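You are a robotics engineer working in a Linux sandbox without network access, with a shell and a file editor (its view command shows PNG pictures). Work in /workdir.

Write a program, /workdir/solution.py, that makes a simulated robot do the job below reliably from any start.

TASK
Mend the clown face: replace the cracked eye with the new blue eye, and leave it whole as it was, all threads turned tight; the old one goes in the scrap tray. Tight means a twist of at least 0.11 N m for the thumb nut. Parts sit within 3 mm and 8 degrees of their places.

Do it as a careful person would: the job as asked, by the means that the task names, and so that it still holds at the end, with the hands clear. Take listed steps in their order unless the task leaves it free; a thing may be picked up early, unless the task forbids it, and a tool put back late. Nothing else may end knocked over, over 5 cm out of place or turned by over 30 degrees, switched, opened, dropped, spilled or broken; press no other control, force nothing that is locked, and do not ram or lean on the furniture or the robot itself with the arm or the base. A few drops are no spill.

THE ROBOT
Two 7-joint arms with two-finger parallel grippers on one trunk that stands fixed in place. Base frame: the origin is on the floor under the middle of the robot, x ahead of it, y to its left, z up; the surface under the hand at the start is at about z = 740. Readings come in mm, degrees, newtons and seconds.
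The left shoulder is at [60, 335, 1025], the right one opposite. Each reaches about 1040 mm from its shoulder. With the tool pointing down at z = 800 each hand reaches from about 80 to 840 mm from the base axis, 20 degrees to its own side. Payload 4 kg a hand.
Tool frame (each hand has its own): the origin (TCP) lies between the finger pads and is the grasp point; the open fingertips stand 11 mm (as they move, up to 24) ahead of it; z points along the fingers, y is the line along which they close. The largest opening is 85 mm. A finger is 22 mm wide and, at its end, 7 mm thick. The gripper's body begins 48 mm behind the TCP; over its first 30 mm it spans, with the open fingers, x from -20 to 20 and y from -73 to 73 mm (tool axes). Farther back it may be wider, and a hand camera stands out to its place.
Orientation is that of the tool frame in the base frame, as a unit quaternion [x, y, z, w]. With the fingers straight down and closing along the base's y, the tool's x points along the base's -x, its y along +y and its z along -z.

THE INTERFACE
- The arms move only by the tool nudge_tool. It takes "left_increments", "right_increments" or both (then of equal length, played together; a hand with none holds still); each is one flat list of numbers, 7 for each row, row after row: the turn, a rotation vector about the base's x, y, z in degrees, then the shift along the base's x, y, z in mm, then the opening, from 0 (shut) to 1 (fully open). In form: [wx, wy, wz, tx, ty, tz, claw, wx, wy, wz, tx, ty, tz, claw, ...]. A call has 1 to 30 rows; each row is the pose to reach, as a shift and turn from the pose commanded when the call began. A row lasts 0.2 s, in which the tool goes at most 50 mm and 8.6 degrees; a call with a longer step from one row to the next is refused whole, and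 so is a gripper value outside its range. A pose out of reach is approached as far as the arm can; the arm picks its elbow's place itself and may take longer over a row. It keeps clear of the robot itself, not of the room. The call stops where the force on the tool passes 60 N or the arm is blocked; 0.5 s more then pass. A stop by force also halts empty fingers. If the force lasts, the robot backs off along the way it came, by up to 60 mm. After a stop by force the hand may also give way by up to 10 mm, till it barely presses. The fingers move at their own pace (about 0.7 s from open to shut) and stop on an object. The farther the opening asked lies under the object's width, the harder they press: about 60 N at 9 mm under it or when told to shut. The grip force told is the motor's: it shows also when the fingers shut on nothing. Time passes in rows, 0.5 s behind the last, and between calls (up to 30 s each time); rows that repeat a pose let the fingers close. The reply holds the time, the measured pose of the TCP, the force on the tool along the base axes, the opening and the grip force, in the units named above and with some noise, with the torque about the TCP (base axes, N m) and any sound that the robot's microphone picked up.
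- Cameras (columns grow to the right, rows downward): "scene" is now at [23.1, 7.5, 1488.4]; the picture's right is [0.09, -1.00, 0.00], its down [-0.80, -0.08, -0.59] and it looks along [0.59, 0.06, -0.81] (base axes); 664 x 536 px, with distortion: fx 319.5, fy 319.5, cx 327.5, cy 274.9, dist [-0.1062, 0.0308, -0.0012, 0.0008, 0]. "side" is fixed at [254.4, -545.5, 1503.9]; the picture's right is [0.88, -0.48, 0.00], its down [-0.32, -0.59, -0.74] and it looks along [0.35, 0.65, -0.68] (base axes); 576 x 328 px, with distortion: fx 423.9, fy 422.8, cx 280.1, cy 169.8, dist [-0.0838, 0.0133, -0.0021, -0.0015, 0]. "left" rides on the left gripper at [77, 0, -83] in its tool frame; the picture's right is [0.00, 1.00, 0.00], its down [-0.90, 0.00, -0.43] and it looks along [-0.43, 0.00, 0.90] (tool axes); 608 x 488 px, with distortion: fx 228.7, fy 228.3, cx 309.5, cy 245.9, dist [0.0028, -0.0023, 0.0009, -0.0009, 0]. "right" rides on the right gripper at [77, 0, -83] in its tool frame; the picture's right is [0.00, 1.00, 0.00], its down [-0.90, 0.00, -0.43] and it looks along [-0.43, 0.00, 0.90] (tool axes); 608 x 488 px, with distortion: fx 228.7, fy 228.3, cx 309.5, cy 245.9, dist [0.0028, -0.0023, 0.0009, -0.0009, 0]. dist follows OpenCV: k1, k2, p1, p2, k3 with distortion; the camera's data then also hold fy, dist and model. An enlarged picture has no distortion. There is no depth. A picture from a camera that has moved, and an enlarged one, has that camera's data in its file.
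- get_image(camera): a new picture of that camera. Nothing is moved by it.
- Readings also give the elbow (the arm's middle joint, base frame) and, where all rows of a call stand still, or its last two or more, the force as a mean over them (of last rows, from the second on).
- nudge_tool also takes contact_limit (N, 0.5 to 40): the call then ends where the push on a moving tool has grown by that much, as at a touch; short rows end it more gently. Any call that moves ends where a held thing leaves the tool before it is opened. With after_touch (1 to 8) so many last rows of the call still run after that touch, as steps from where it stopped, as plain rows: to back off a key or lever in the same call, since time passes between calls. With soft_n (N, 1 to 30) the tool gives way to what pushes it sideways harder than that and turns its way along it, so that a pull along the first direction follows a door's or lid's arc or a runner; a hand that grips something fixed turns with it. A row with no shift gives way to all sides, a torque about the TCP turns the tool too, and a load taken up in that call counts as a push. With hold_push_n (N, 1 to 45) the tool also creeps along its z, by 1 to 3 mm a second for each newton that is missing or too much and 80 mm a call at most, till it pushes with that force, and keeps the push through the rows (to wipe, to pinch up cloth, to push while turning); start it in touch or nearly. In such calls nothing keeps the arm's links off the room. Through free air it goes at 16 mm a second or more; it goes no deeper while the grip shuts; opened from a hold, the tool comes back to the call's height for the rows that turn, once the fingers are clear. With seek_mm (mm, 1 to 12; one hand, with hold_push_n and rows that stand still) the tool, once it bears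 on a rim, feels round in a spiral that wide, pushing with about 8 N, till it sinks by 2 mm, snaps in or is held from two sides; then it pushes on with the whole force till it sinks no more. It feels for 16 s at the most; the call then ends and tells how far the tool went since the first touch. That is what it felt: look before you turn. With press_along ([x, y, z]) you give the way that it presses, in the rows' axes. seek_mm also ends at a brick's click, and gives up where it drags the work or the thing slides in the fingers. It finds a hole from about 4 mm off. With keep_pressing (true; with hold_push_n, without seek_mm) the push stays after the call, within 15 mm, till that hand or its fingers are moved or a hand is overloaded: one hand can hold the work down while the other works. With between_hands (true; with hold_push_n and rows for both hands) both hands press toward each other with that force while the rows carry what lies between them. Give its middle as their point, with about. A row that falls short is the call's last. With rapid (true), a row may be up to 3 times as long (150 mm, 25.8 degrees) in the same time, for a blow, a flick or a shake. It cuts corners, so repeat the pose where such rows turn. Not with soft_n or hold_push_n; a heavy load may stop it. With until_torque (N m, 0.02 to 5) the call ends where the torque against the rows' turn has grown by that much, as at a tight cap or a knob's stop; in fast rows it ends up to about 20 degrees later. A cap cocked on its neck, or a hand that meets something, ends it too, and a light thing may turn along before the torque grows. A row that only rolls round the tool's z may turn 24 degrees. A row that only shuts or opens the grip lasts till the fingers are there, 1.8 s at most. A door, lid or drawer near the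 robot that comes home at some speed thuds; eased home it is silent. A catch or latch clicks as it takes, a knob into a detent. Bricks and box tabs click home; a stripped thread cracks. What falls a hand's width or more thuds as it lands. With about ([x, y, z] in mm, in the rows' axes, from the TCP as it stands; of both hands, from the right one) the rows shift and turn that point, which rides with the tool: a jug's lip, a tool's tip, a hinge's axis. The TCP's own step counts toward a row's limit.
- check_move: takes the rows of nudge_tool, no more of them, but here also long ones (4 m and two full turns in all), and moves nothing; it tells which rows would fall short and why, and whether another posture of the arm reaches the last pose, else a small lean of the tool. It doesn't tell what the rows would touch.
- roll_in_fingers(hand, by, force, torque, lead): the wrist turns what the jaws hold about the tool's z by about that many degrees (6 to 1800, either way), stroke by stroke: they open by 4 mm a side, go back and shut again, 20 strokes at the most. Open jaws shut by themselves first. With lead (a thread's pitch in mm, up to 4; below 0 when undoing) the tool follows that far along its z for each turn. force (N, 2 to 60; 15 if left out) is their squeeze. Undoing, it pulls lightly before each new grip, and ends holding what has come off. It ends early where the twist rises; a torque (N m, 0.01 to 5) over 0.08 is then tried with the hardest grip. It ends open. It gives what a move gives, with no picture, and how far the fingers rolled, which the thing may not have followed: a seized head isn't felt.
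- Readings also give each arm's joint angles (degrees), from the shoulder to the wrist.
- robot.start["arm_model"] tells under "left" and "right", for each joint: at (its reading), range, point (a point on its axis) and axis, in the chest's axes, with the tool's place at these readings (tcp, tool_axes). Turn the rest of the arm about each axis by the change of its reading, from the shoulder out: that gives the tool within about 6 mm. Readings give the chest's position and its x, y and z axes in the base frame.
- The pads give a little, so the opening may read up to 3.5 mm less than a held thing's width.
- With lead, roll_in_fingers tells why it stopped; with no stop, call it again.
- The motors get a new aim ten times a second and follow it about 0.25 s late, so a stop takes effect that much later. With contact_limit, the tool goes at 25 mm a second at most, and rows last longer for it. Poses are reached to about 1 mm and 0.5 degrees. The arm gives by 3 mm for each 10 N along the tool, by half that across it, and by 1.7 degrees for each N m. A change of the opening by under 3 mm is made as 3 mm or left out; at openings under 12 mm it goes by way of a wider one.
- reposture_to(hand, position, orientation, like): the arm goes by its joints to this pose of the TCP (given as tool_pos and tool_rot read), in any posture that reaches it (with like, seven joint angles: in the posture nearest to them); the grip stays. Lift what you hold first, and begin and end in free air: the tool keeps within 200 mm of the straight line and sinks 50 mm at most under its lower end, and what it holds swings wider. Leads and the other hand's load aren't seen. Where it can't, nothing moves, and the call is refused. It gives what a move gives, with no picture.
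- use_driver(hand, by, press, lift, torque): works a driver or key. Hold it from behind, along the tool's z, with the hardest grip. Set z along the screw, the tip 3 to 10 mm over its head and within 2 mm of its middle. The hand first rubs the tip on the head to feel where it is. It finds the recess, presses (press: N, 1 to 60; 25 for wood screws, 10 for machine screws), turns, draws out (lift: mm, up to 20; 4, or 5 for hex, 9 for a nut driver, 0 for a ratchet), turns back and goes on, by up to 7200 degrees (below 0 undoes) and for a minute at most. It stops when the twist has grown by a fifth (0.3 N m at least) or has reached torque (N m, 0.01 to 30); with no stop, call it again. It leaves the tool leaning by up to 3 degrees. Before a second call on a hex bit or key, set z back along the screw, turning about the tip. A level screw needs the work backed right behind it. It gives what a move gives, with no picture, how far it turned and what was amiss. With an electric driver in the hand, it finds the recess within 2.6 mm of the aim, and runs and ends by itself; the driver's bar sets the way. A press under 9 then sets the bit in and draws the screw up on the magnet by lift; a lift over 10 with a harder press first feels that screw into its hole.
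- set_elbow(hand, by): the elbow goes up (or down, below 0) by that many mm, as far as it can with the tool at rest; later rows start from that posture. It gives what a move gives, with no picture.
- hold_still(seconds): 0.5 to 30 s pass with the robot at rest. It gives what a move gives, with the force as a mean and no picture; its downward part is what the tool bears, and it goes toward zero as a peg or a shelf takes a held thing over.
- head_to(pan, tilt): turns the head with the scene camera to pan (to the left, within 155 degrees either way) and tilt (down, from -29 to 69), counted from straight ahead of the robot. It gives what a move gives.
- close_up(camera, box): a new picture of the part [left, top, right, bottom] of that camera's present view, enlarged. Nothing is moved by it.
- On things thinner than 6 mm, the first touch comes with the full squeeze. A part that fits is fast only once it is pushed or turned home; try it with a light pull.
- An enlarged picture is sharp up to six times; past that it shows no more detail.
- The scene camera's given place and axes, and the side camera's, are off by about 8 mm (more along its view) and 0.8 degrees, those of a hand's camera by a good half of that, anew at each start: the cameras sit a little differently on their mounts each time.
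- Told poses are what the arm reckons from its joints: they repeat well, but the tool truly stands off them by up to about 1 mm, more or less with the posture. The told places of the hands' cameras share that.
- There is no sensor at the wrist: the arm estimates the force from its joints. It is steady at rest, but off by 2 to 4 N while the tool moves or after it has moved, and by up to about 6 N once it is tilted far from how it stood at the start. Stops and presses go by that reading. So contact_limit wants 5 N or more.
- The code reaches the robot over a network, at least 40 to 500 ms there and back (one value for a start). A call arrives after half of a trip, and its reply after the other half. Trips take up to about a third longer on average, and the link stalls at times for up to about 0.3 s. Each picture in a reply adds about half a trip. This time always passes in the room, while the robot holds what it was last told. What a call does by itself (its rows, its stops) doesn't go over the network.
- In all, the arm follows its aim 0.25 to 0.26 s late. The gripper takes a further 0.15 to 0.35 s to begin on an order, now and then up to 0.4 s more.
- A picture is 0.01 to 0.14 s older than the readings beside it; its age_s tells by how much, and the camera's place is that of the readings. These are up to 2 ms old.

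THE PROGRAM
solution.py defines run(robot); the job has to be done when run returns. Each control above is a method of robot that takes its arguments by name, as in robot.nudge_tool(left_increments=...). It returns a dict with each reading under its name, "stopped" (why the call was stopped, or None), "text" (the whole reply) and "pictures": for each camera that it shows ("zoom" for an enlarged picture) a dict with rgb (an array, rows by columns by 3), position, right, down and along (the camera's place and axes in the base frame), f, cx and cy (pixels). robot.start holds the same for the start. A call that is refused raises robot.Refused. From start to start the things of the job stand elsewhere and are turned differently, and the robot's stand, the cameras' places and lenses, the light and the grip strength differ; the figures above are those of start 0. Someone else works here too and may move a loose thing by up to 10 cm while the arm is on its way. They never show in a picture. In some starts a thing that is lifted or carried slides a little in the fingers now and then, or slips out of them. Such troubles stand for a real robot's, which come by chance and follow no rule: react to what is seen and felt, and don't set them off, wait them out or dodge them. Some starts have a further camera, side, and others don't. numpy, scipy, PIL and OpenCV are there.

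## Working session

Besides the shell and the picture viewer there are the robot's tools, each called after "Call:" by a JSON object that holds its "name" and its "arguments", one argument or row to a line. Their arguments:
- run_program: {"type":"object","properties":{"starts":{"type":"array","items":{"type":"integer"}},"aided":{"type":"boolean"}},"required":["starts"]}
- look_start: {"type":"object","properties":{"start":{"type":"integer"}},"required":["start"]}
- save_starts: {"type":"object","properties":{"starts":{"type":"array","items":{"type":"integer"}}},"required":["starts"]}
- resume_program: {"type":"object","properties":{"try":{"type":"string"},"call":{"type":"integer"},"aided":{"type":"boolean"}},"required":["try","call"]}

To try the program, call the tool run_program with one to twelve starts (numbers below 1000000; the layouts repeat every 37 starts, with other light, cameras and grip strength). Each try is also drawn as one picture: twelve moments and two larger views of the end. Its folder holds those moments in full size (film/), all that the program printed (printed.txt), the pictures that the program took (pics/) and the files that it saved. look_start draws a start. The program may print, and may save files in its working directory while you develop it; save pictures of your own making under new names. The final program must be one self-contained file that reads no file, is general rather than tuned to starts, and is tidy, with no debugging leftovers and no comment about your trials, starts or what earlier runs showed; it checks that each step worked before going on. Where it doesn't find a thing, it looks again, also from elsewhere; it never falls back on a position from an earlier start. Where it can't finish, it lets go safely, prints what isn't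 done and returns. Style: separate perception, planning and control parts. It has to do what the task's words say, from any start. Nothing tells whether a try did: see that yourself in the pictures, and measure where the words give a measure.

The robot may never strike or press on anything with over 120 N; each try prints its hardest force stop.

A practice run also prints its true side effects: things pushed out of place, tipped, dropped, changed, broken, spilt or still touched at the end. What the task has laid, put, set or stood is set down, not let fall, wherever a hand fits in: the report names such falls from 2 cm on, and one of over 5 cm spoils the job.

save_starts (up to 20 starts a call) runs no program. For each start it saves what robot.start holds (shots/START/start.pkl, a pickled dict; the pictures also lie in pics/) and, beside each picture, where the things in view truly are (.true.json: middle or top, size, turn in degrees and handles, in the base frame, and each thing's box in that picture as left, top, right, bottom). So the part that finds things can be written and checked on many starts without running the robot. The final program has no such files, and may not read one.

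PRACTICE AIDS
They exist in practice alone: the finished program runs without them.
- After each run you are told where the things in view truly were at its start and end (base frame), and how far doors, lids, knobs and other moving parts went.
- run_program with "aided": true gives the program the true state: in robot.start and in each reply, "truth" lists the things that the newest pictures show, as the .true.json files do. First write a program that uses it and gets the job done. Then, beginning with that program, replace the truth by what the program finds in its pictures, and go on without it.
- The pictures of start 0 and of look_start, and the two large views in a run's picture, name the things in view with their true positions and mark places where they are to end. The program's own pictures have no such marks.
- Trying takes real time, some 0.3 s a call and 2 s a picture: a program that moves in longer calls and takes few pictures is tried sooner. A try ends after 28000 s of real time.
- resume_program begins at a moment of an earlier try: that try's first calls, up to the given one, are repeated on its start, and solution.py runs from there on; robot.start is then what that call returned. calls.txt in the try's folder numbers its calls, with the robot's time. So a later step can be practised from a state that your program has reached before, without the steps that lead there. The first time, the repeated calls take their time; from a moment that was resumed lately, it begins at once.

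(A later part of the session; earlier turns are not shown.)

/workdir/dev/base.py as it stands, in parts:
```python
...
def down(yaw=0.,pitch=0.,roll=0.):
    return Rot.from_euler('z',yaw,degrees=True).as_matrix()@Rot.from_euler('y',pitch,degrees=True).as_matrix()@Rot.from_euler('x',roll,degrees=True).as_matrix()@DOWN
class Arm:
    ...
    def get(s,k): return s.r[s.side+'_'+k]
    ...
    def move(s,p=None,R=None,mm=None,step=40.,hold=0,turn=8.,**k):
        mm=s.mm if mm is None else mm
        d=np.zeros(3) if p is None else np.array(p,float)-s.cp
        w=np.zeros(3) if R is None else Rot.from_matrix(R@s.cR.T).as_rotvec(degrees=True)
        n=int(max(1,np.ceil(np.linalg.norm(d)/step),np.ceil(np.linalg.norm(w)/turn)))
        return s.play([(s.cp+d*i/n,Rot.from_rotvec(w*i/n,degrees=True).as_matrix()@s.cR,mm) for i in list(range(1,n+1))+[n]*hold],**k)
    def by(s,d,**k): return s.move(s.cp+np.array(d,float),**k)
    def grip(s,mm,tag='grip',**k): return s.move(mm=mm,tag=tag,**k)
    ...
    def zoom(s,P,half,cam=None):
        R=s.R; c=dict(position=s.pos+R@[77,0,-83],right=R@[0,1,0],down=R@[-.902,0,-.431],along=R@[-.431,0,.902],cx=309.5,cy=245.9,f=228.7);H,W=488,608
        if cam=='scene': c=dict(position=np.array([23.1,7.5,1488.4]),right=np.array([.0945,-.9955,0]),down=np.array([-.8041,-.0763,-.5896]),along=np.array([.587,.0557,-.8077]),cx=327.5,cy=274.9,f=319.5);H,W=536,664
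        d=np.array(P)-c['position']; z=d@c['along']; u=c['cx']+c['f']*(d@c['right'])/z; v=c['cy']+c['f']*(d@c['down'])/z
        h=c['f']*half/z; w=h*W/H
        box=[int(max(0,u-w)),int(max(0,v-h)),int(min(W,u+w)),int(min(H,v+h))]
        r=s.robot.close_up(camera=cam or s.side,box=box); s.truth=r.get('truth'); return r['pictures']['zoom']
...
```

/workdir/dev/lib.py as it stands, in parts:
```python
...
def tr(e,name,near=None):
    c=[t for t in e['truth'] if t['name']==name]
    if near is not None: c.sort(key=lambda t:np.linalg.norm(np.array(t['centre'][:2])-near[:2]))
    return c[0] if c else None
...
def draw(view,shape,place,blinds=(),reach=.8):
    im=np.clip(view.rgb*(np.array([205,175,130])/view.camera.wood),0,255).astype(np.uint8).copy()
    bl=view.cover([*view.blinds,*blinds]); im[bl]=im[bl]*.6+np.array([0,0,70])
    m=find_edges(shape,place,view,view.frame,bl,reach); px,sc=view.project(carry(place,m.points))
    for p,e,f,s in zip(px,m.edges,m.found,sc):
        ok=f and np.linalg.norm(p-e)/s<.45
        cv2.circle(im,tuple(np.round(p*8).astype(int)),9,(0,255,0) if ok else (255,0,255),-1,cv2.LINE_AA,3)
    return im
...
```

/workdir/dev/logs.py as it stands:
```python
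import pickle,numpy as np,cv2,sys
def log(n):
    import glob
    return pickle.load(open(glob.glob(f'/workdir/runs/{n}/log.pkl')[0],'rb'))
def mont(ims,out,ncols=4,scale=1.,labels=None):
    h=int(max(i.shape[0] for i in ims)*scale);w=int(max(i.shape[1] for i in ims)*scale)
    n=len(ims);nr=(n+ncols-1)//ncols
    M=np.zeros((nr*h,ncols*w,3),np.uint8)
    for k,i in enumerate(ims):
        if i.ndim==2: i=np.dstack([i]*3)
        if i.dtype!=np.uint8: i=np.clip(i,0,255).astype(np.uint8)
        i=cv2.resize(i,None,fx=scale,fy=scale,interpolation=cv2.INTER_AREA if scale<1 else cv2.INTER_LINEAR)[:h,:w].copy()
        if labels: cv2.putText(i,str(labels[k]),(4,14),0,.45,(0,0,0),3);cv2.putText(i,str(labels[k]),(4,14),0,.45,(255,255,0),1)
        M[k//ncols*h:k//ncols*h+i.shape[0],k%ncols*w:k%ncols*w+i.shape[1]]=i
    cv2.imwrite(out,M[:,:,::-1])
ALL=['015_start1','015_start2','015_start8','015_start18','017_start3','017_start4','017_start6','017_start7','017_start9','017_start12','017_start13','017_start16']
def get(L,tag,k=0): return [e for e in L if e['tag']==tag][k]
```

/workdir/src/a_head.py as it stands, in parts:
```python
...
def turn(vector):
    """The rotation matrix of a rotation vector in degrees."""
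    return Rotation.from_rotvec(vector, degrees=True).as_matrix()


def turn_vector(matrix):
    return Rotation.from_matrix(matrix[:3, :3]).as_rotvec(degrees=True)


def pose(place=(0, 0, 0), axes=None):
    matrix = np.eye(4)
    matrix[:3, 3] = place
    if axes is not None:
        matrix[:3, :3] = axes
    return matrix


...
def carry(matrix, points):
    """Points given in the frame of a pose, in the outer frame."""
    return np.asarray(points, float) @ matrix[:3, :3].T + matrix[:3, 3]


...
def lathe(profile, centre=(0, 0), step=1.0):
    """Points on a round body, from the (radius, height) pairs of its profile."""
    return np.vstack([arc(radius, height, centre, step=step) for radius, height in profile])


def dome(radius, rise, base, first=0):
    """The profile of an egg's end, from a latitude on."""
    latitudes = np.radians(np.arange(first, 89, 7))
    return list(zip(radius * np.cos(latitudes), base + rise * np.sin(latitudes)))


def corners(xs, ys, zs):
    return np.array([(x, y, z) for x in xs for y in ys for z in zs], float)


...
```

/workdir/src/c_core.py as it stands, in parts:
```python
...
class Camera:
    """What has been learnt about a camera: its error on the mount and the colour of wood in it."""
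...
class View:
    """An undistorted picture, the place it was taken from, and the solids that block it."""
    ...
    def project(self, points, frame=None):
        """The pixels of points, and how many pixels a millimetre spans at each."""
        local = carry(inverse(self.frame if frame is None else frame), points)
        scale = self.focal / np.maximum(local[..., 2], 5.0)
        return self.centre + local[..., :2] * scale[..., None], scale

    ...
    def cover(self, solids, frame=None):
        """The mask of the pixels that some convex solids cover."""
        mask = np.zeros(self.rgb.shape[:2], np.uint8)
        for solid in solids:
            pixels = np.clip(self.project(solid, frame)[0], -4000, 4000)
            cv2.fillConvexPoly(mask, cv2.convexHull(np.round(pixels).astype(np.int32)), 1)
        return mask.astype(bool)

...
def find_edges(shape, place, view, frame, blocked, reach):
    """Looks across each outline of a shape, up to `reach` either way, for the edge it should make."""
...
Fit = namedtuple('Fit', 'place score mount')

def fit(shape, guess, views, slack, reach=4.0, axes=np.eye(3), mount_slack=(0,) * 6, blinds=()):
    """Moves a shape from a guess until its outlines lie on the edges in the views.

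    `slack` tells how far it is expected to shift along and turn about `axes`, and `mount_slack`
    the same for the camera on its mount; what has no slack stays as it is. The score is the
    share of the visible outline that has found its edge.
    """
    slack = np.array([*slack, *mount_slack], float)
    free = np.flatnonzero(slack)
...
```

View /workdir/m0.png

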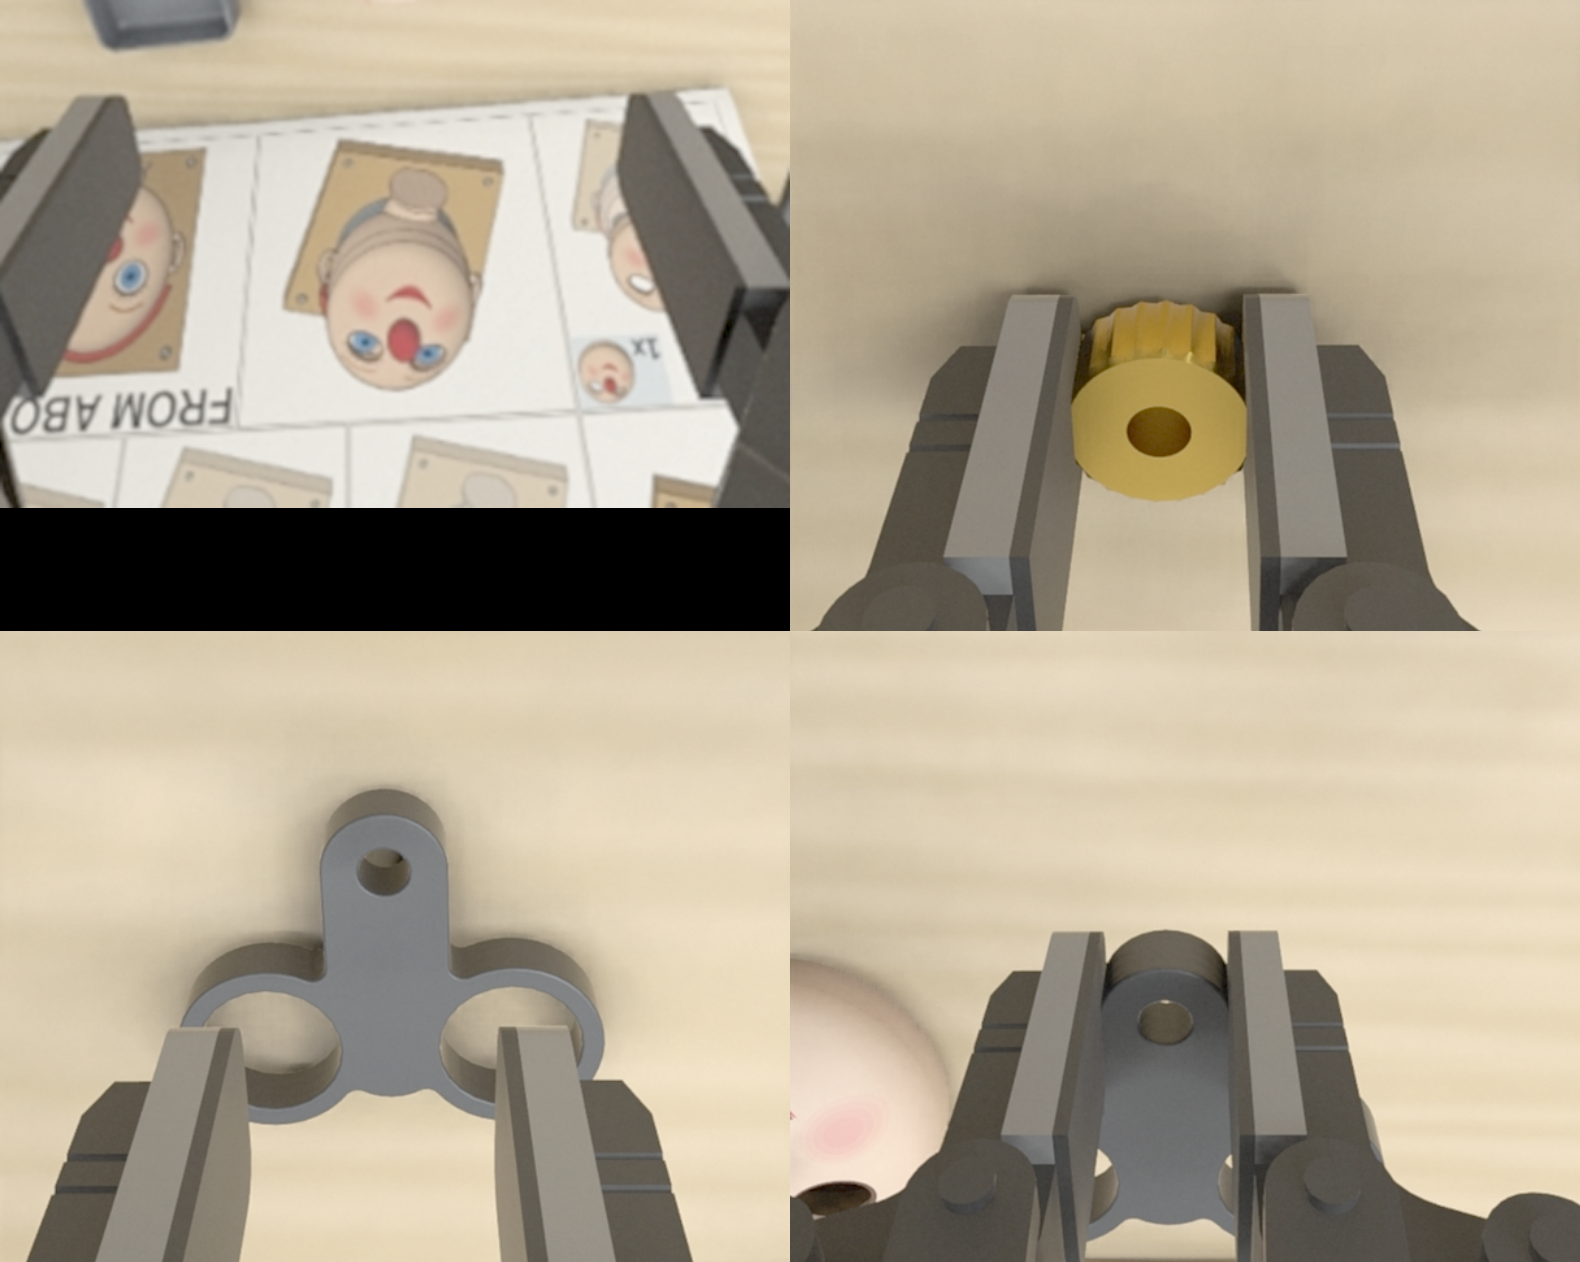

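```bash
cd /workdir
cat > dev/x.py <<'EOF'
def run(robot):
    L=Arm(robot,'left');Rr=Arm(robot,'right')
    L.move([380,400,1080],down(),quiet=True); Rr.r=L.r; Rr.move([380,-400,1080],down(),quiet=True); L.r=Rr.r
    robot.head_to(pan=0,tilt=50); log=[]
    def rec(tag,a,r): log.append(dict(tag=tag,pic=r['pictures']['zoom'],truth=r['truth'],side=a.side,p=a.pos,R=a.R,o=a.get('opening'),t=a.r['time']))
    r=robot.close_up(camera='scene',box=[170,130,490,388]); rec('scene',L,r)
    H=np.array([t for t in r['truth'] if t['name']=='face plate'][0]['centre'],float);H[2]=0
    a=L if H[1]>0 else Rr; sg=1 if H[1]>0 else -1; NOSE=H+[-8,0,835]
    def z(tag,P,half):
        p=a.zoom(P,half); log.append(dict(tag=tag,pic=p,truth=a.truth,side=a.side,p=a.pos,R=a.R,o=a.get('opening'),t=a.r['time']))
    a.move(NOSE+[-330,0,200],down(),quiet=True); rec('survey',a,robot.close_up(camera=a.side,box=[0,0,608,488]))
    for mm in (85,60,40,24,0,85):
        a.grip(mm,quiet=True); z('fingers',a.pos+[0,0,-5],55 if mm>50 else 35)
    a.move(NOSE+[-90,0,170],down(),quiet=True); rec('survey',a,robot.close_up(camera=a.side,box=[0,0,608,488]))
    for yaw,pitch,off in [(0,0,(-70,0,150)),(0,0,(-40,70,70)),(0,0,(-40,-70,70)),(0,0,(50,0,45)),(0,0,(0,0,40)),(0,0,(-40,0,40)),(0,15,(-15,0,45)),(-35*sg,0,(0,0,40)),(45*sg,0,(0,0,40)),(90*sg,0,(0,0,40)),(135*sg,0,(0,0,40))]:
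        a.move(NOSE+off,down(yaw,-pitch),quiet=True)
        if 'out of reach' in a.r['text'] or a.r['stopped']: a.cp,a.cR=a.pos,a.R
        z('calib',NOSE+[0,0,-8],45)
    a.move(NOSE+[0,0,60],down(60*sg),quiet=True); a.move(NOSE+[0,0,60],down(),quiet=True)
    out=[]
    for goal in (NOSE+[-10,5,50],NOSE+[-60,-40,45],NOSE+[-5,20,50]):
        a.move(goal,quiet=True); s=[a.pos-goal]
        for k in range(3):
            a.by((goal-a.pos)*[1,1,0],quiet=True); s.append(a.pos-goal)
        a.by([0,0,-10],step=3,quiet=True); s.append(a.pos-goal+[0,0,10]); out.append(' '.join(str(x.round(1)) for x in s))
    open('out.txt','w').write('\n'.join(out))
    pickle.dump(log,open('log.pkl','wb'))
EOF
cat dev/base.py dev/x.py > solution.py
```

```text
(no output)
```

Call:
{"name": "run_program", "arguments": {
  "starts": [0,5,14,15,9,11],
  "aided": true
}}

```text
start 0: the program ran to its end; ended at 58 s after 59 calls; force stops 0; side effects: none; picture: runs/018_start0/film.png
truly, at the start (base frame, mm): blue eye middle [614.0, -47.0, 804.0], turned -90.0 degrees; blue eye middle [492.0, 14.0, 757.0], turned 76.0 degrees; face plate middle [605.0, -65.0, 818.0], turned -90.0 degrees; cracked eye middle [614.0, -83.0, 804.0], turned -90.0 degrees; mend scrap top [593.0, 78.0, 744.0], turned -128.0 degrees; pinned hair strip middle [541.0, 254.0, 756.0], turned 0.0 degrees; pinned hair strip middle [485.0, 254.0, 756.0], turned 0.0 degrees; pinned hair strip middle [597.0, 254.0, 756.0], turned 0.0 degrees; scrap tray middle [593.0, 78.0, 751.0], turned -128.0 degrees; pinned hair strip middle [653.0, 254.0, 756.0], turned 0.0 degrees; pinned hair strip middle [709.0, 254.0, 756.0], turned 0.0 degrees; pinned hair strip middle [765.0, 254.0, 756.0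], turned 0.0 degrees; leaflet middle [843.0, -70.0, 873.0], turned -84.0 degrees
truly, at the end (base frame, mm): blue eye middle [614.0, -47.0, 804.0], turned -90.0 degrees; blue eye middle [492.0, 14.0, 757.0], turned 76.0 degrees; eye clamp middle [602.0, -65.0, 798.0], turned -90.0 degrees; face plate middle [605.0, -65.0, 818.0], turned -90.0 degrees; cracked eye middle [614.0, -83.0, 804.0], turned -90.0 degrees; mend scrap top [593.0, 78.0, 744.0], turned -128.0 degrees; scrap tray middle [593.0, 78.0, 751.0], turned -128.0 degrees; leaflet middle [843.0, -70.0, 873.0], turned -84.0 degrees; pinned hair strip middle [597.0, 254.0, 756.0], turned 0.0 degrees; pinned hair strip middle [541.0, 254.0, 756.0], turned 0.0 degrees; pinned hair strip middle [653.0, 254.0, 756.0], turned 0.0 degrees; pinned hair strip middle [485.0, 254.0, 756.0], turned 0.0 degrees; pinned hair strip middle [709.0, 254.0, 756.0], turned 0.0 degrees; pinned hair strip middle [765.0, 254.0, 756.0], turned 0.0 degrees; doll eye box middle [485.0, 670.0, 748.0], turned -6.0 degrees

start 5: the program ran to its end; ended at 66 s after 59 calls; force stops 0; side effects: none; picture: runs/018_start5/film.png
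truly, at the start (base frame, mm): blue eye middle [614.0, -47.0, 804.0], turned -90.0 degrees; blue eye middle [495.0, -12.0, 757.0], turned 64.0 degrees; face plate middle [605.0, -65.0, 818.0], turned -90.0 degrees; cracked eye middle [614.0, -83.0, 804.0], turned -90.0 degrees; mend scrap top [588.0, 87.0, 744.0], turned -121.0 degrees; pinned hair strip middle [541.0, 254.0, 756.0], turned 0.0 degrees; pinned hair strip middle [485.0, 254.0, 756.0], turned 0.0 degrees; scrap tray middle [588.0, 87.0, 751.0], turned -121.0 degrees; pinned hair strip middle [597.0, 254.0, 756.0], turned 0.0 degrees; pinned hair strip middle [653.0, 254.0, 756.0], turned 0.0 degrees; pinned hair strip middle [709.0, 254.0, 756.0], turned 0.0 degrees; pinned hair strip middle [765.0, 254.0, 756.0], turned 0.0 degrees; leaflet middle [816.0, -118.0, 873.0], turned -89.0 degrees
truly, at the end (base frame, mm): blue eye middle [614.0, -47.0, 804.0], turned -90.0 degrees; blue eye middle [495.0, -12.0, 757.0], turned 64.0 degrees; eye clamp middle [602.0, -65.0, 798.0], turned -90.0 degrees; face plate middle [605.0, -65.0, 818.0], turned -90.0 degrees; cracked eye middle [614.0, -83.0, 804.0], turned -90.0 degrees; mend scrap top [588.0, 87.0, 744.0], turned -121.0 degrees; scrap tray middle [588.0, 87.0, 751.0], turned -121.0 degrees; leaflet middle [816.0, -118.0, 873.0], turned -89.0 degrees; pinned hair strip middle [597.0, 254.0, 756.0], turned 0.0 degrees; pinned hair strip middle [541.0, 254.0, 756.0], turned 0.0 degrees; pinned hair strip middle [653.0, 254.0, 756.0], turned 0.0 degrees; pinned hair strip middle [485.0, 254.0, 756.0], turned 0.0 degrees; pinned hair strip middle [709.0, 254.0, 756.0], turned 0.0 degrees; pinned hair strip middle [765.0, 254.0, 756.0], turned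 0.0 degrees; doll eye box middle [485.0, 670.0, 748.0], turned -6.0 degrees

start 14: the program ran to its end; ended at 66 s after 59 calls; force stops 0; side effects: none; picture: runs/018_start14/film.png
truly, at the start (base frame, mm): blue eye middle [614.0, 103.0, 804.0], turned -90.0 degrees; blue eye middle [606.0, -18.0, 757.0], turned -109.0 degrees; face plate middle [605.0, 85.0, 818.0], turned -90.0 degrees; cracked eye middle [614.0, 67.0, 804.0], turned -90.0 degrees; mend scrap top [579.0, 246.0, 744.0], turned 142.0 degrees; scrap tray middle [579.0, 246.0, 751.0], turned 142.0 degrees; pinned hair strip middle [485.0, 404.0, 756.0], turned 0.0 degrees; pinned hair strip middle [541.0, 404.0, 756.0], turned 0.0 degrees; pinned hair strip middle [597.0, 404.0, 756.0], turned 0.0 degrees; purple doll t-shirt middle [633.0, -402.0, 761.0], its own corners (two of the hem, then the upper outer ends) [[572.0, -481.0, 742.0], [622.0, -466.0, 762.0], [727.0, -481.0, 743.0], [596.0, -309.0, 741.0]], the middle of its top edge [720.0, -431.0, 748.0], 26% lying open
truly, at the end (base frame, mm): blue eye middle [614.0, 103.0, 804.0], turned -90.0 degrees; blue eye middle [606.0, -18.0, 757.0], turned -109.0 degrees; eye clamp middle [601.0, 85.0, 798.0], turned -90.0 degrees; face plate middle [605.0, 85.0, 818.0], turned -90.0 degrees; cracked eye middle [614.0, 67.0, 804.0], turned -90.0 degrees; mend scrap top [579.0, 246.0, 744.0], turned 142.0 degrees; scrap tray middle [579.0, 246.0, 751.0], turned 142.0 degrees; leaflet middle [884.0, 12.0, 873.0], turned -86.0 degrees; pinned hair strip middle [597.0, 404.0, 756.0], turned 0.0 degrees; pinned hair strip middle [541.0, 404.0, 756.0], turned 0.0 degrees; pinned hair strip middle [653.0, 404.0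, 756.0], turned 0.0 degrees; pinned hair strip middle [485.0, 404.0, 756.0], turned 0.0 degrees; pinned hair strip middle [709.0, 404.0, 756.0], turned 0.0 degrees; pinned hair strip middle [765.0, 404.0, 756.0], turned 0.0 degrees; purple doll t-shirt middle [633.0, -402.0, 761.0], its own corners (two of the hem, then the upper outer ends) [[572.0, -481.0, 742.0], [622.0, -466.0, 762.0], [727.0, -481.0, 743.0], [596.0, -309.0, 741.0]], the middle of its top edge [720.0, -431.0, 748.0], 26% lying open

start 15: the program ran to its end; ended at 55 s after 59 calls; force stops 0; side effects: none; picture: runs/018_start15/film.png
truly, at the start (base frame, mm): blue eye middle [633.0, 118.0, 757.0], turned 6.0 degrees; face plate middle [605.0, 35.0, 818.0], turned -90.0 degrees; cracked eye middle [614.0, 17.0, 804.0], turned -90.0 degrees; mend scrap top [595.0, -158.0, 744.0], turned -97.0 degrees; pinned hair strip middle [485.0, 354.0, 756.0], turned 0.0 degrees; scrap tray middle [595.0, -158.0, 751.0], turned -97.0 degrees; pinned hair strip middle [541.0, 354.0, 756.0], turned 0.0 degrees; pinned hair strip middle [597.0, 354.0, 756.0], turned 0.0 degrees
truly, at the end (base frame, mm): blue eye middle [614.0, 53.0, 804.0], turned -90.0 degrees; blue eye middle [633.0, 118.0, 757.0], turned 6.0 degrees; eye clamp middle [601.0, 35.0, 798.0], turned -90.0 degrees; face plate middle [605.0, 35.0, 818.0], turned -90.0 degrees; cracked eye middle [614.0, 17.0, 804.0], turned -90.0 degrees; mend scrap top [595.0, -158.0, 744.0], turned -97.0 degrees; leaflet middle [793.0, -76.0, 873.0], turned -89.0 degrees; scrap tray middle [595.0, -158.0, 751.0], turned -97.0 degrees; pinned hair strip middle [597.0, 354.0, 756.0], turned 0.0 degrees; pinned hair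 strip middle [541.0, 354.0, 756.0], turned 0.0 degrees; pinned hair strip middle [653.0, 354.0, 756.0], turned 0.0 degrees; pinned hair strip middle [485.0, 354.0, 756.0], turned 0.0 degrees; pinned hair strip middle [709.0, 354.0, 756.0], turned 0.0 degrees; pinned hair strip middle [765.0, 354.0, 756.0], turned 0.0 degrees; purple doll t-shirt middle [633.0, -452.0, 761.0], its own corners (two of the hem, then the upper outer ends) [[572.0, -531.0, 742.0], [622.0, -516.0, 762.0], [727.0, -531.0, 743.0], [596.0, -359.0, 741.0]], the middle of its top edge [720.0, -481.0, 748.0], 26% lying open

start 9: the program ran to its end; ended at 64 s after 59 calls; force stops 0; side effects: none; picture: runs/018_start9/film.png
truly, at the start (base frame, mm): blue eye middle [614.0, 3.0, 804.0], turned -90.0 degrees; blue eye middle [627.0, 150.0, 757.0], turned -8.0 degrees; face plate middle [605.0, -15.0, 818.0], turned -90.0 degrees; cracked eye middle [614.0, -33.0, 804.0], turned -90.0 degrees; mend scrap top [582.0, -158.0, 744.0], turned -146.0 degrees; pinned hair strip middle [485.0, 304.0, 756.0], turned 0.0 degrees; pinned hair strip middle [541.0, 304.0, 756.0], turned 0.0 degrees; pinned hair strip middle [597.0, 304.0, 756.0], turned 0.0 degrees; pinned hair strip middle [653.0, 304.0, 756.0], turned 0.0 degrees; pinned hair strip middle [709.0, 304.0, 756.0], turned 0.0 degrees; pinned hair strip middle [765.0, 304.0, 756.0], turned 0.0 degrees; scrap tray middle [582.0, -158.0, 751.0], turned -146.0 degrees; leaflet middle [778.0, -42.0, 873.0], turned -89.0 degrees
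truly, at the end (base frame, mm): blue eye middle [614.0, 3.0, 804.0], turned -90.0 degrees; blue eye middle [627.0, 150.0, 757.0], turned -8.0 degrees; eye clamp middle [602.0, -15.0, 798.0], turned -90.0 degrees; face plate middle [605.0, -15.0, 818.0], turned -90.0 degrees; cracked eye middle [614.0, -33.0, 804.0], turned -90.0 degrees; mend scrap top [582.0, -158.0, 744.0], turned -146.0 degrees; leaflet middle [778.0, -42.0, 873.0], turned -89.0 degrees; scrap tray middle [582.0, -158.0, 751.0], turned -146.0 degrees; pinned hair strip middle [597.0, 304.0, 756.0], turned 0.0 degrees; pinned hair strip middle [541.0, 304.0, 756.0], turned 0.0 degrees; pinned hair strip middle [653.0, 304.0, 756.0], turned 0.0 degrees; pinned hair strip middle [485.0, 304.0, 756.0], turned 0.0 degrees; pinned hair strip middle [709.0, 304.0, 756.0], turned 0.0 degrees; pinned hair strip middle [765.0, 304.0, 756.0], turned 0.0 degrees

start 11: the program ran to its end; ended at 57 s after 59 calls; force stops 0; side effects: none; picture: runs/018_start11/film.png
truly, at the start (base frame, mm): blue eye middle [664.0, 53.0, 804.0], turned -90.0 degrees; blue eye middle [512.0, 83.0, 757.0], turned -32.0 degrees; face plate middle [655.0, 35.0, 818.0], turned -90.0 degrees; cracked eye middle [664.0, 17.0, 804.0], turned -90.0 degrees; mend scrap top [489.0, -28.0, 744.0], turned -100.0 degrees; pinned hair strip middle [535.0, 354.0, 756.0], turned 0.0 degrees; pinned hair strip middle [591.0, 354.0, 756.0], turned 0.0 degrees; pinned hair strip middle [647.0, 354.0, 756.0], turned 0.0 degrees; scrap tray middle [489.0, -28.0, 751.0], turned -100.0 degrees; pinned hair strip middle [703.0, 354.0, 756.0], turned 0.0 degrees; pinned hair strip middle [759.0, 354.0, 756.0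], turned 0.0 degrees; pinned hair strip middle [815.0, 354.0, 756.0], turned 0.0 degrees
truly, at the end (base frame, mm): blue eye middle [664.0, 53.0, 804.0], turned -90.0 degrees; blue eye middle [512.0, 83.0, 757.0], turned -32.0 degrees; eye clamp middle [651.0, 35.0, 798.0], turned -90.0 degrees; face plate middle [655.0, 35.0, 818.0], turned -90.0 degrees; cracked eye middle [664.0, 17.0, 804.0], turned -90.0 degrees; mend scrap top [489.0, -28.0, 744.0], turned -100.0 degrees; leaflet middle [854.0, 25.0, 873.0], turned -92.0 degrees; scrap tray middle [489.0, -28.0, 751.0], turned -100.0 degrees; pinned hair strip middle [647.0, 354.0, 756.0], turned 0.0 degrees; pinned hair strip middle [591.0, 354.0, 756.0], turned 0.0 degrees; pinned hair strip middle [703.0, 354.0, 756.0], turned 0.0 degrees; pinned hair strip middle [535.0, 354.0, 756.0], turned 0.0 degrees; pinned hair strip middle [759.0, 354.0, 756.0], turned 0.0 degrees; pinned hair strip middle [815.0, 354.0, 756.0], turned 0.0 degrees; purple doll t-shirt middle [683.0, -452.0, 761.0], its own corners (two of the hem, then the upper outer ends) [[622.0, -531.0, 742.0], [672.0, -516.0, 762.0], [777.0, -531.0, 743.0], [646.0, -359.0, 741.0]], the middle of its top edge [770.0, -481.0, 748.0], 26% lying open
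```

```bash
cd /workdir
cat runs/018_start{0,14,11}/out.txt | tr -s ' '; cat > /tmp/a.py <<'EOF'
exec(open('/workdir/dev/lib.py').read())
L=log('018_start14');M=log('018_start0')
g=lambda x:255*(x/255.)**.7
mont([g(e['pic']['rgb']) for e in (L[0],L[1],L[2],L[4],L[6],L[8],M[0],M[8],L[9])],'/workdir/m0.png',3,.9)
print([e['o'] for e in L[2:8]])
EOF
python3 /tmp/a.py
```

```text
[-0.1 -0.3 0.2] [-0.1 -0.3 0.1] [-0.1 0.8 0. ] [-0.3 -0.4 -0.3] [ 0.3 -0.3 0. ]
[-0.1 -0.8 0.6] [-0.4 0.9 0.1] [ 0.9 -0.3 0.3] [-0.2 -0.1 0.1] [-0.2 0. -0.7]
[-0.4 -0.1 -0.3] [ 0.7 -0.4 0.1] [-0.6 -0.4 -0.2] [-0.2 0.7 0.3] [ 0.3 0.7 -0.1][-0.5 -0.1 -0.4] [ 1. -0.4 0.1] [-0.2 -0.2 -0.2] [-0.2 0.8 -0.4] [ 0.1 0.1 -0.5]
[0.3 0. 0. ] [-0.3 -0.6 -0.1] [-0.3 0.5 -0.5] [ 0.3 -0.4 -0.4] [ 0. -0.4 0.1]
[-0.5 0.1 -0.8] [ 0.4 -0.4 -0.6] [ 0.3 -0.5 -0.6] [ 0. 0.3 -0.4] [0.2 0.1 0. ][ 0.2 -0.8 0.8] [ 0.2 0.8 -0.2] [ 0.1 -0.3 0.3] [ 0.2 -0.2 0.1] [-0.3 0.4 -0.1]
[ 0.1 -0.6 0.8] [ 0.1 -0.1 -0.3] [ 0.1 -0.1 -0.3] [0. 0.7 0. ] [-0.1 1. -0.1]
[ 0.2 0.2 -0.1] [ 0. 0.1 -0.1] [0.1 0.1 0. ] [ 0. 0.1 -0.1] [ 0.2 -0.5 -0.2][85.3, 60.5, 40.5, 24.5, 0.0, 85.3]
```

View /workdir/m0.png

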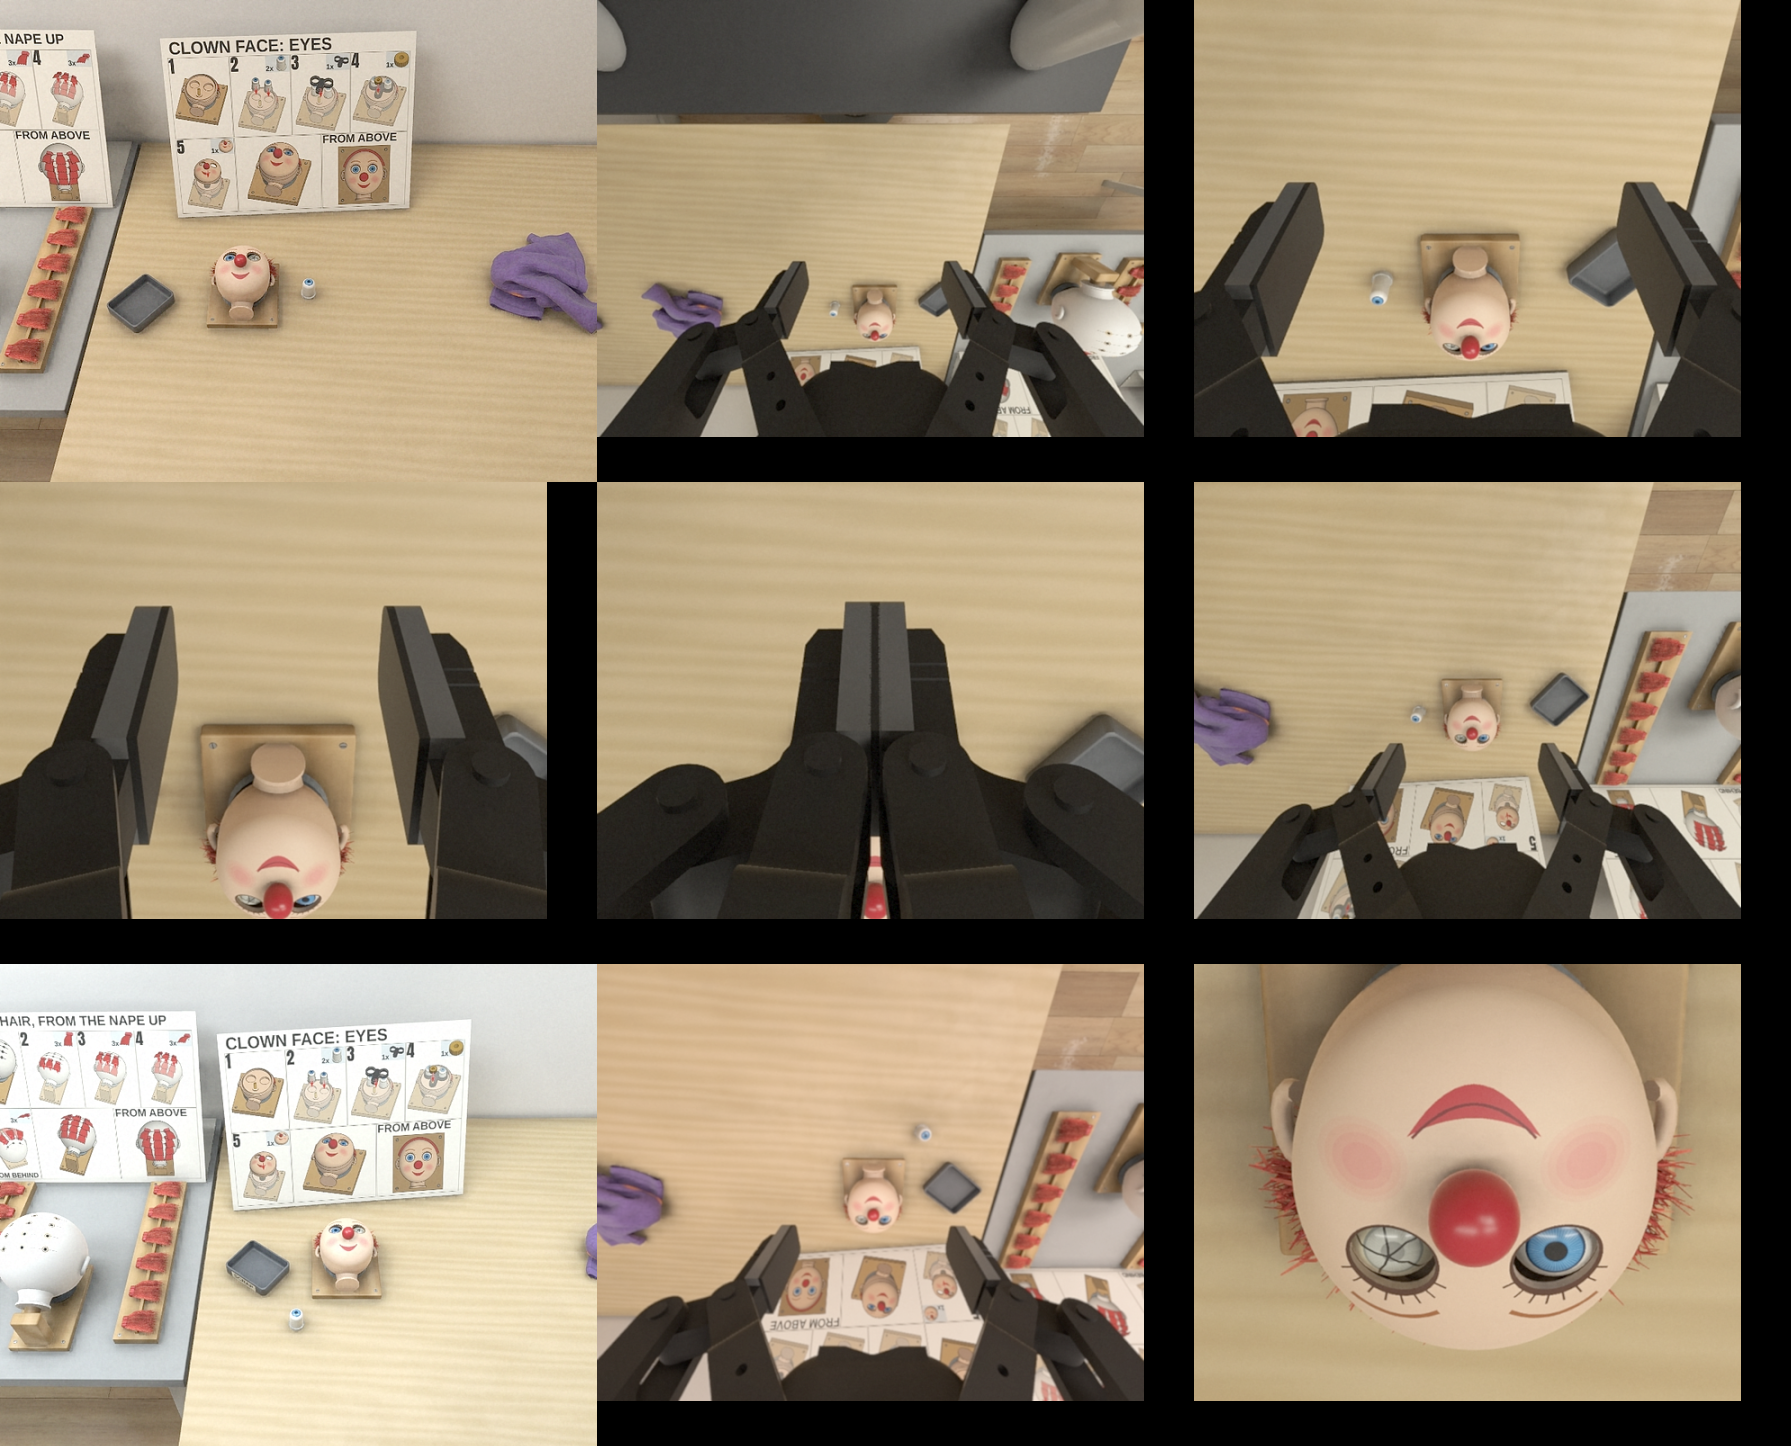

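```bash
cd /workdir
python3 - <<'EOF'
s=open('/workdir/src/c_core.py').read()
a=s.index("def fit(shape")
s=s[:a]+'''def fit(shape, guess, views, slack, reach=4.0, axes=np.eye(3), blinds=(),
        mount_slack=(0,) * 6, anchors=()):
    """Moves a shape from a guess until its outlines lie on the edges in the views.

    `slack` tells how far it is expected to shift along and turn about `axes`, and `mount_slack`
    the same for the camera on its mount; what has no slack stays as it is. `anchors` are further
    (view, shape, pose) triples whose pose is known. The score is the share of the visible
    outline that has found its edge.
    """
    slack = np.array([*slack, *mount_slack], float)
    free = np.flatnonzero(slack)
    pivot = carry(guess, shape[0].points.mean(0))
    blocked = [view.cover([*view.blinds, *blinds]) for view in views]
    blocked += [view.cover([]) for view, _, _ in anchors]

    def unpack(values):
        change = np.zeros(12)
        change[free] = values * slack[free]
        spin = turn(axes @ change[3:6])
        place = pose(pivot - spin @ pivot + axes @ change[:3], spin) @ guess
        sights = [(view, shape, place) for view in views] + list(anchors)
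        return sights, sights[0][0].camera.mount @ pose(change[6:9], turn(change[9:]))

    def misses(values, marks):
        sights, mount = unpack(values)
        parts = []
        for (view, _, place), mark in zip(sights, marks):
            pixels, scale = view.project(carry(place, mark.points), view.told @ mount)
            parts.append(np.sum((pixels - mark.edges) * mark.normals, axis=1) / scale)
        return np.concatenate(parts)

    values = np.zeros(len(free))
    for width in [*np.geomspace(reach, 0.8, 2 + int(2 * np.log2(max(reach, 1)))), 0.8]:
        sights, mount = unpack(values)
        marks = [find_edges(outlines, place, view, view.told @ mount, mask, width)
                 for (view, outlines, place), mask in zip(sights, blocked)]
        found = np.concatenate([mark.found for mark in marks])
        if found.sum() < 6:
            return Fit(sights[0][2], 0.0, mount)
        miss = misses(values, marks)
        slopes = np.array([(misses(values + 1e-3 * way, marks) - miss) / 1e-3
                           for way in np.eye(len(free))]).reshape(len(free), len(miss)).T
        for _ in range(3):
            weights = found / (1 + (miss / (0.3 * width)) ** 2) / (0.4 * width) ** 2
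            stiffness = slopes.T @ (slopes * weights[:, None]) + np.eye(len(free))
            step = -np.linalg.solve(stiffness, slopes.T @ (weights * miss) + values)
            values, miss = values + step, miss + slopes @ step
    sights, mount = unpack(values)
    tolerance = max(0.45, 0.9 / min(view.project(place[:3, 3])[1] for view, _, place in sights))
    hits = np.sum(found & (np.abs(miss) < tolerance))
    return Fit(sights[0][2], float(hits / max(len(miss), 30)), mount)


'''
open('/workdir/src/c_core.py','w').write(s)
EOF
cat >> dev/lib.py <<'EOF'
CAL=[f'018_start{s}' for s in (0,5,14,15,9,11)]
def tool(e): return pose(e['p'],e['R'])
def wood(rgb):
    px=rgb.reshape(-1,3).astype(np.float32)+1; l=np.log(px); a=l[:,0]-l[:,1]; b=l[:,1]-l[:,2]
    return np.median(px[(abs(a-.16)<.13)&(abs(b-.3)<.15)&(px[:,1]>80)],0)
EOF
cat > /tmp/a.py <<'EOF'
exec(open('/workdir/dev/lib.py').read())
def tipz(o): return 11+57.15*(np.sqrt(1-(o/2/57.15-.096)**2)-.7604)
def pads(o,t=7.3,s=2.3,w=11,dz=0,do=0):
    tip=tipz(o)+dz; xs=np.linspace(-w,w,11); out=[]
    for sg in(1,-1):
        ys=sg*(o/2+do+np.array([0,t]))
        P=np.vstack([[(x,y,tip-s*(x/w)**2) for x in xs for y in ys],corners((-w,w),ys,[tip-37.5])])
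        B=[corners((-8,8),sg*(o/2+np.array([6,30])),(tip-4,tip-60)),corners((-14,14),sg*(o/2+np.array([-2,30])),(tip-33,tip-70))]
        out.append(Outline(P,'dark',solid=True,behind=B))
    return out
NOSE=[Outline(lathe(dome(9.3,10.3,0,-70)),'red',solid=True)]
ims=[]
for n in CAL:
    L=log(n); cam=Camera(); cam.wood=wood(L[8]['pic']['rgb']); F=[e for e in L if e['tag']=='fingers']
    A=[(View(e['pic'],cam),pads(e['o']),tool(e)) for e in F]
    f=fit(NOSE,np.eye(4),[],(0,)*6,reach=12,mount_slack=(5,5,8,.01,.01,.5),anchors=A[:1]); cam.mount=f.mount
    H=np.array(tr(L[8],'face plate')['centre']); V=[View(e['pic'],cam) for e in L if e['tag']=='calib']
    print(n,'%.2f'%f.score,f.mount[:3,3],turn_vector(f.mount))
    f=fit(NOSE,pose([H[0]-8,H[1],834]),V,(20,20,20,0,0,0),reach=5,mount_slack=(3,3,4,.5,.5,.5),anchors=A[:1]); cam.mount=f.mount
    print('   all ',f.place[:3,3]-[H[0],H[1],0],'%.2f'%f.score,f.mount[:3,3],turn_vector(f.mount))
    g=fit(NOSE,f.place,V,(20,20,20,0,0,0),reach=2,mount_slack=(3,3,4,.5,.5,.5)); print('   nose',g.place[:3,3]-[H[0],H[1],0],'%.2f'%g.score,g.mount[:3,3],turn_vector(g.mount))
    g=fit(NOSE,f.place,V[:6],(20,20,20,0,0,0),reach=2,mount_slack=(3,3,4,.5,.5,.5),anchors=A[:1]); print('   shft',g.place[:3,3]-[H[0],H[1],0],'%.2f'%g.score,g.mount[:3,3],turn_vector(g.mount))
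    if n==CAL[2]: ims=[draw(v,s,p) for v,s,p in (A[0],A[2],A[3],A[4])]
mont(ims,'/workdir/m0.png',2,1.2)
EOF
python3 /tmp/a.py
```

```text
018_start0 0.74 [ 1.61 -1.66  2.22] [-0.    0.   -0.26]
   all  [ -6.96  -0.95 831.98] 0.77 [-0.47 -2.21  4.41] [ 0.08  0.4  -0.41]
   nose [ -6.98  -0.96 836.36] 0.93 [-0.58 -0.25  0.36] [ 0.11  0.42 -0.38]
   shft [ -7.2    0.31 834.12] 0.84 [ 0.55 -1.5   2.18] [ 0.09  0.45 -0.39]
018_start5 0.74 [2.36 5.   5.19] [0.   0.   0.31]
   all  [ -8.77   0.69 834.94] 0.82 [1.41 5.16 2.56] [ 0.64  0.76 -0.06]
   nose [ -8.79   0.67 835.87] 0.89 [1.41 5.71 1.71] [ 0.67  0.76 -0.06]
   shft [ -6.9   -0.33 833.03] 0.77 [0.46 6.28 4.73] [ 0.71  0.75 -0.07]
018_start14 0.72 [-0.6  -2.7  -9.42] [ 0.    0.   -0.04]
   all  [ -7.8   -0.18 834.33] 0.89 [-0.25 -2.94 -9.28] [ 0.2  -0.08  0.1 ]
   nose [ -7.81  -0.18 834.  ] 0.91 [-0.27 -3.16 -9.06] [ 0.19 -0.08  0.11]
   shft [ -7.19  -0.25 834.63] 0.82 [-0.2  -2.33 -9.54] [ 0.19 -0.11  0.11]
018_start15 0.70 [-5.98 -1.26 -4.55] [ 0.   -0.    0.24]
   all  [ -9.32   0.98 832.32] 0.78 [-5.74 -1.91 -5.03] [ 0.13 -0.17 -0.13]
   nose [ -9.34   0.99 832.08] 0.81 [-5.72 -2.11 -4.88] [ 0.11 -0.17 -0.16]
   shft [ -8.23   1.06 831.47] 0.74 [-6.64 -1.39 -3.82] [ 0.11  0.03 -0.31]
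018_start9 0.77 [-3.31 -2.01  5.81] [ 0.   -0.   -0.53]
   all  [ -6.01  -0.26 834.82] 0.88 [-2.83 -2.64  6.23] [-0.6  -0.42 -0.7 ]
   nose [ -6.06  -0.34 835.97] 0.92 [-3.11 -2.02  5.33] [-0.56 -0.34 -0.54]
   shft [ -6.43   0.17 834.61] 0.84 [-2.69 -2.8   6.1 ] [-0.51 -0.32 -0.54]
018_start11 0.75 [-1.78  3.28 -1.34] [ 0.   -0.    0.36]
   all  [ -7.58   0.34 835.46] 0.79 [-1.35  2.11 -1.32] [-0.64 -0.18  0.43]
   nose [ -7.62   0.37 837.89] 0.82 [-1.39  3.2  -3.89] [-0.62 -0.16  0.44]
   shft [ -7.38   0.4  833.3 ] 0.72 [-1.41  2.78 -1.19] [-0.29 -0.15  0.41]
```

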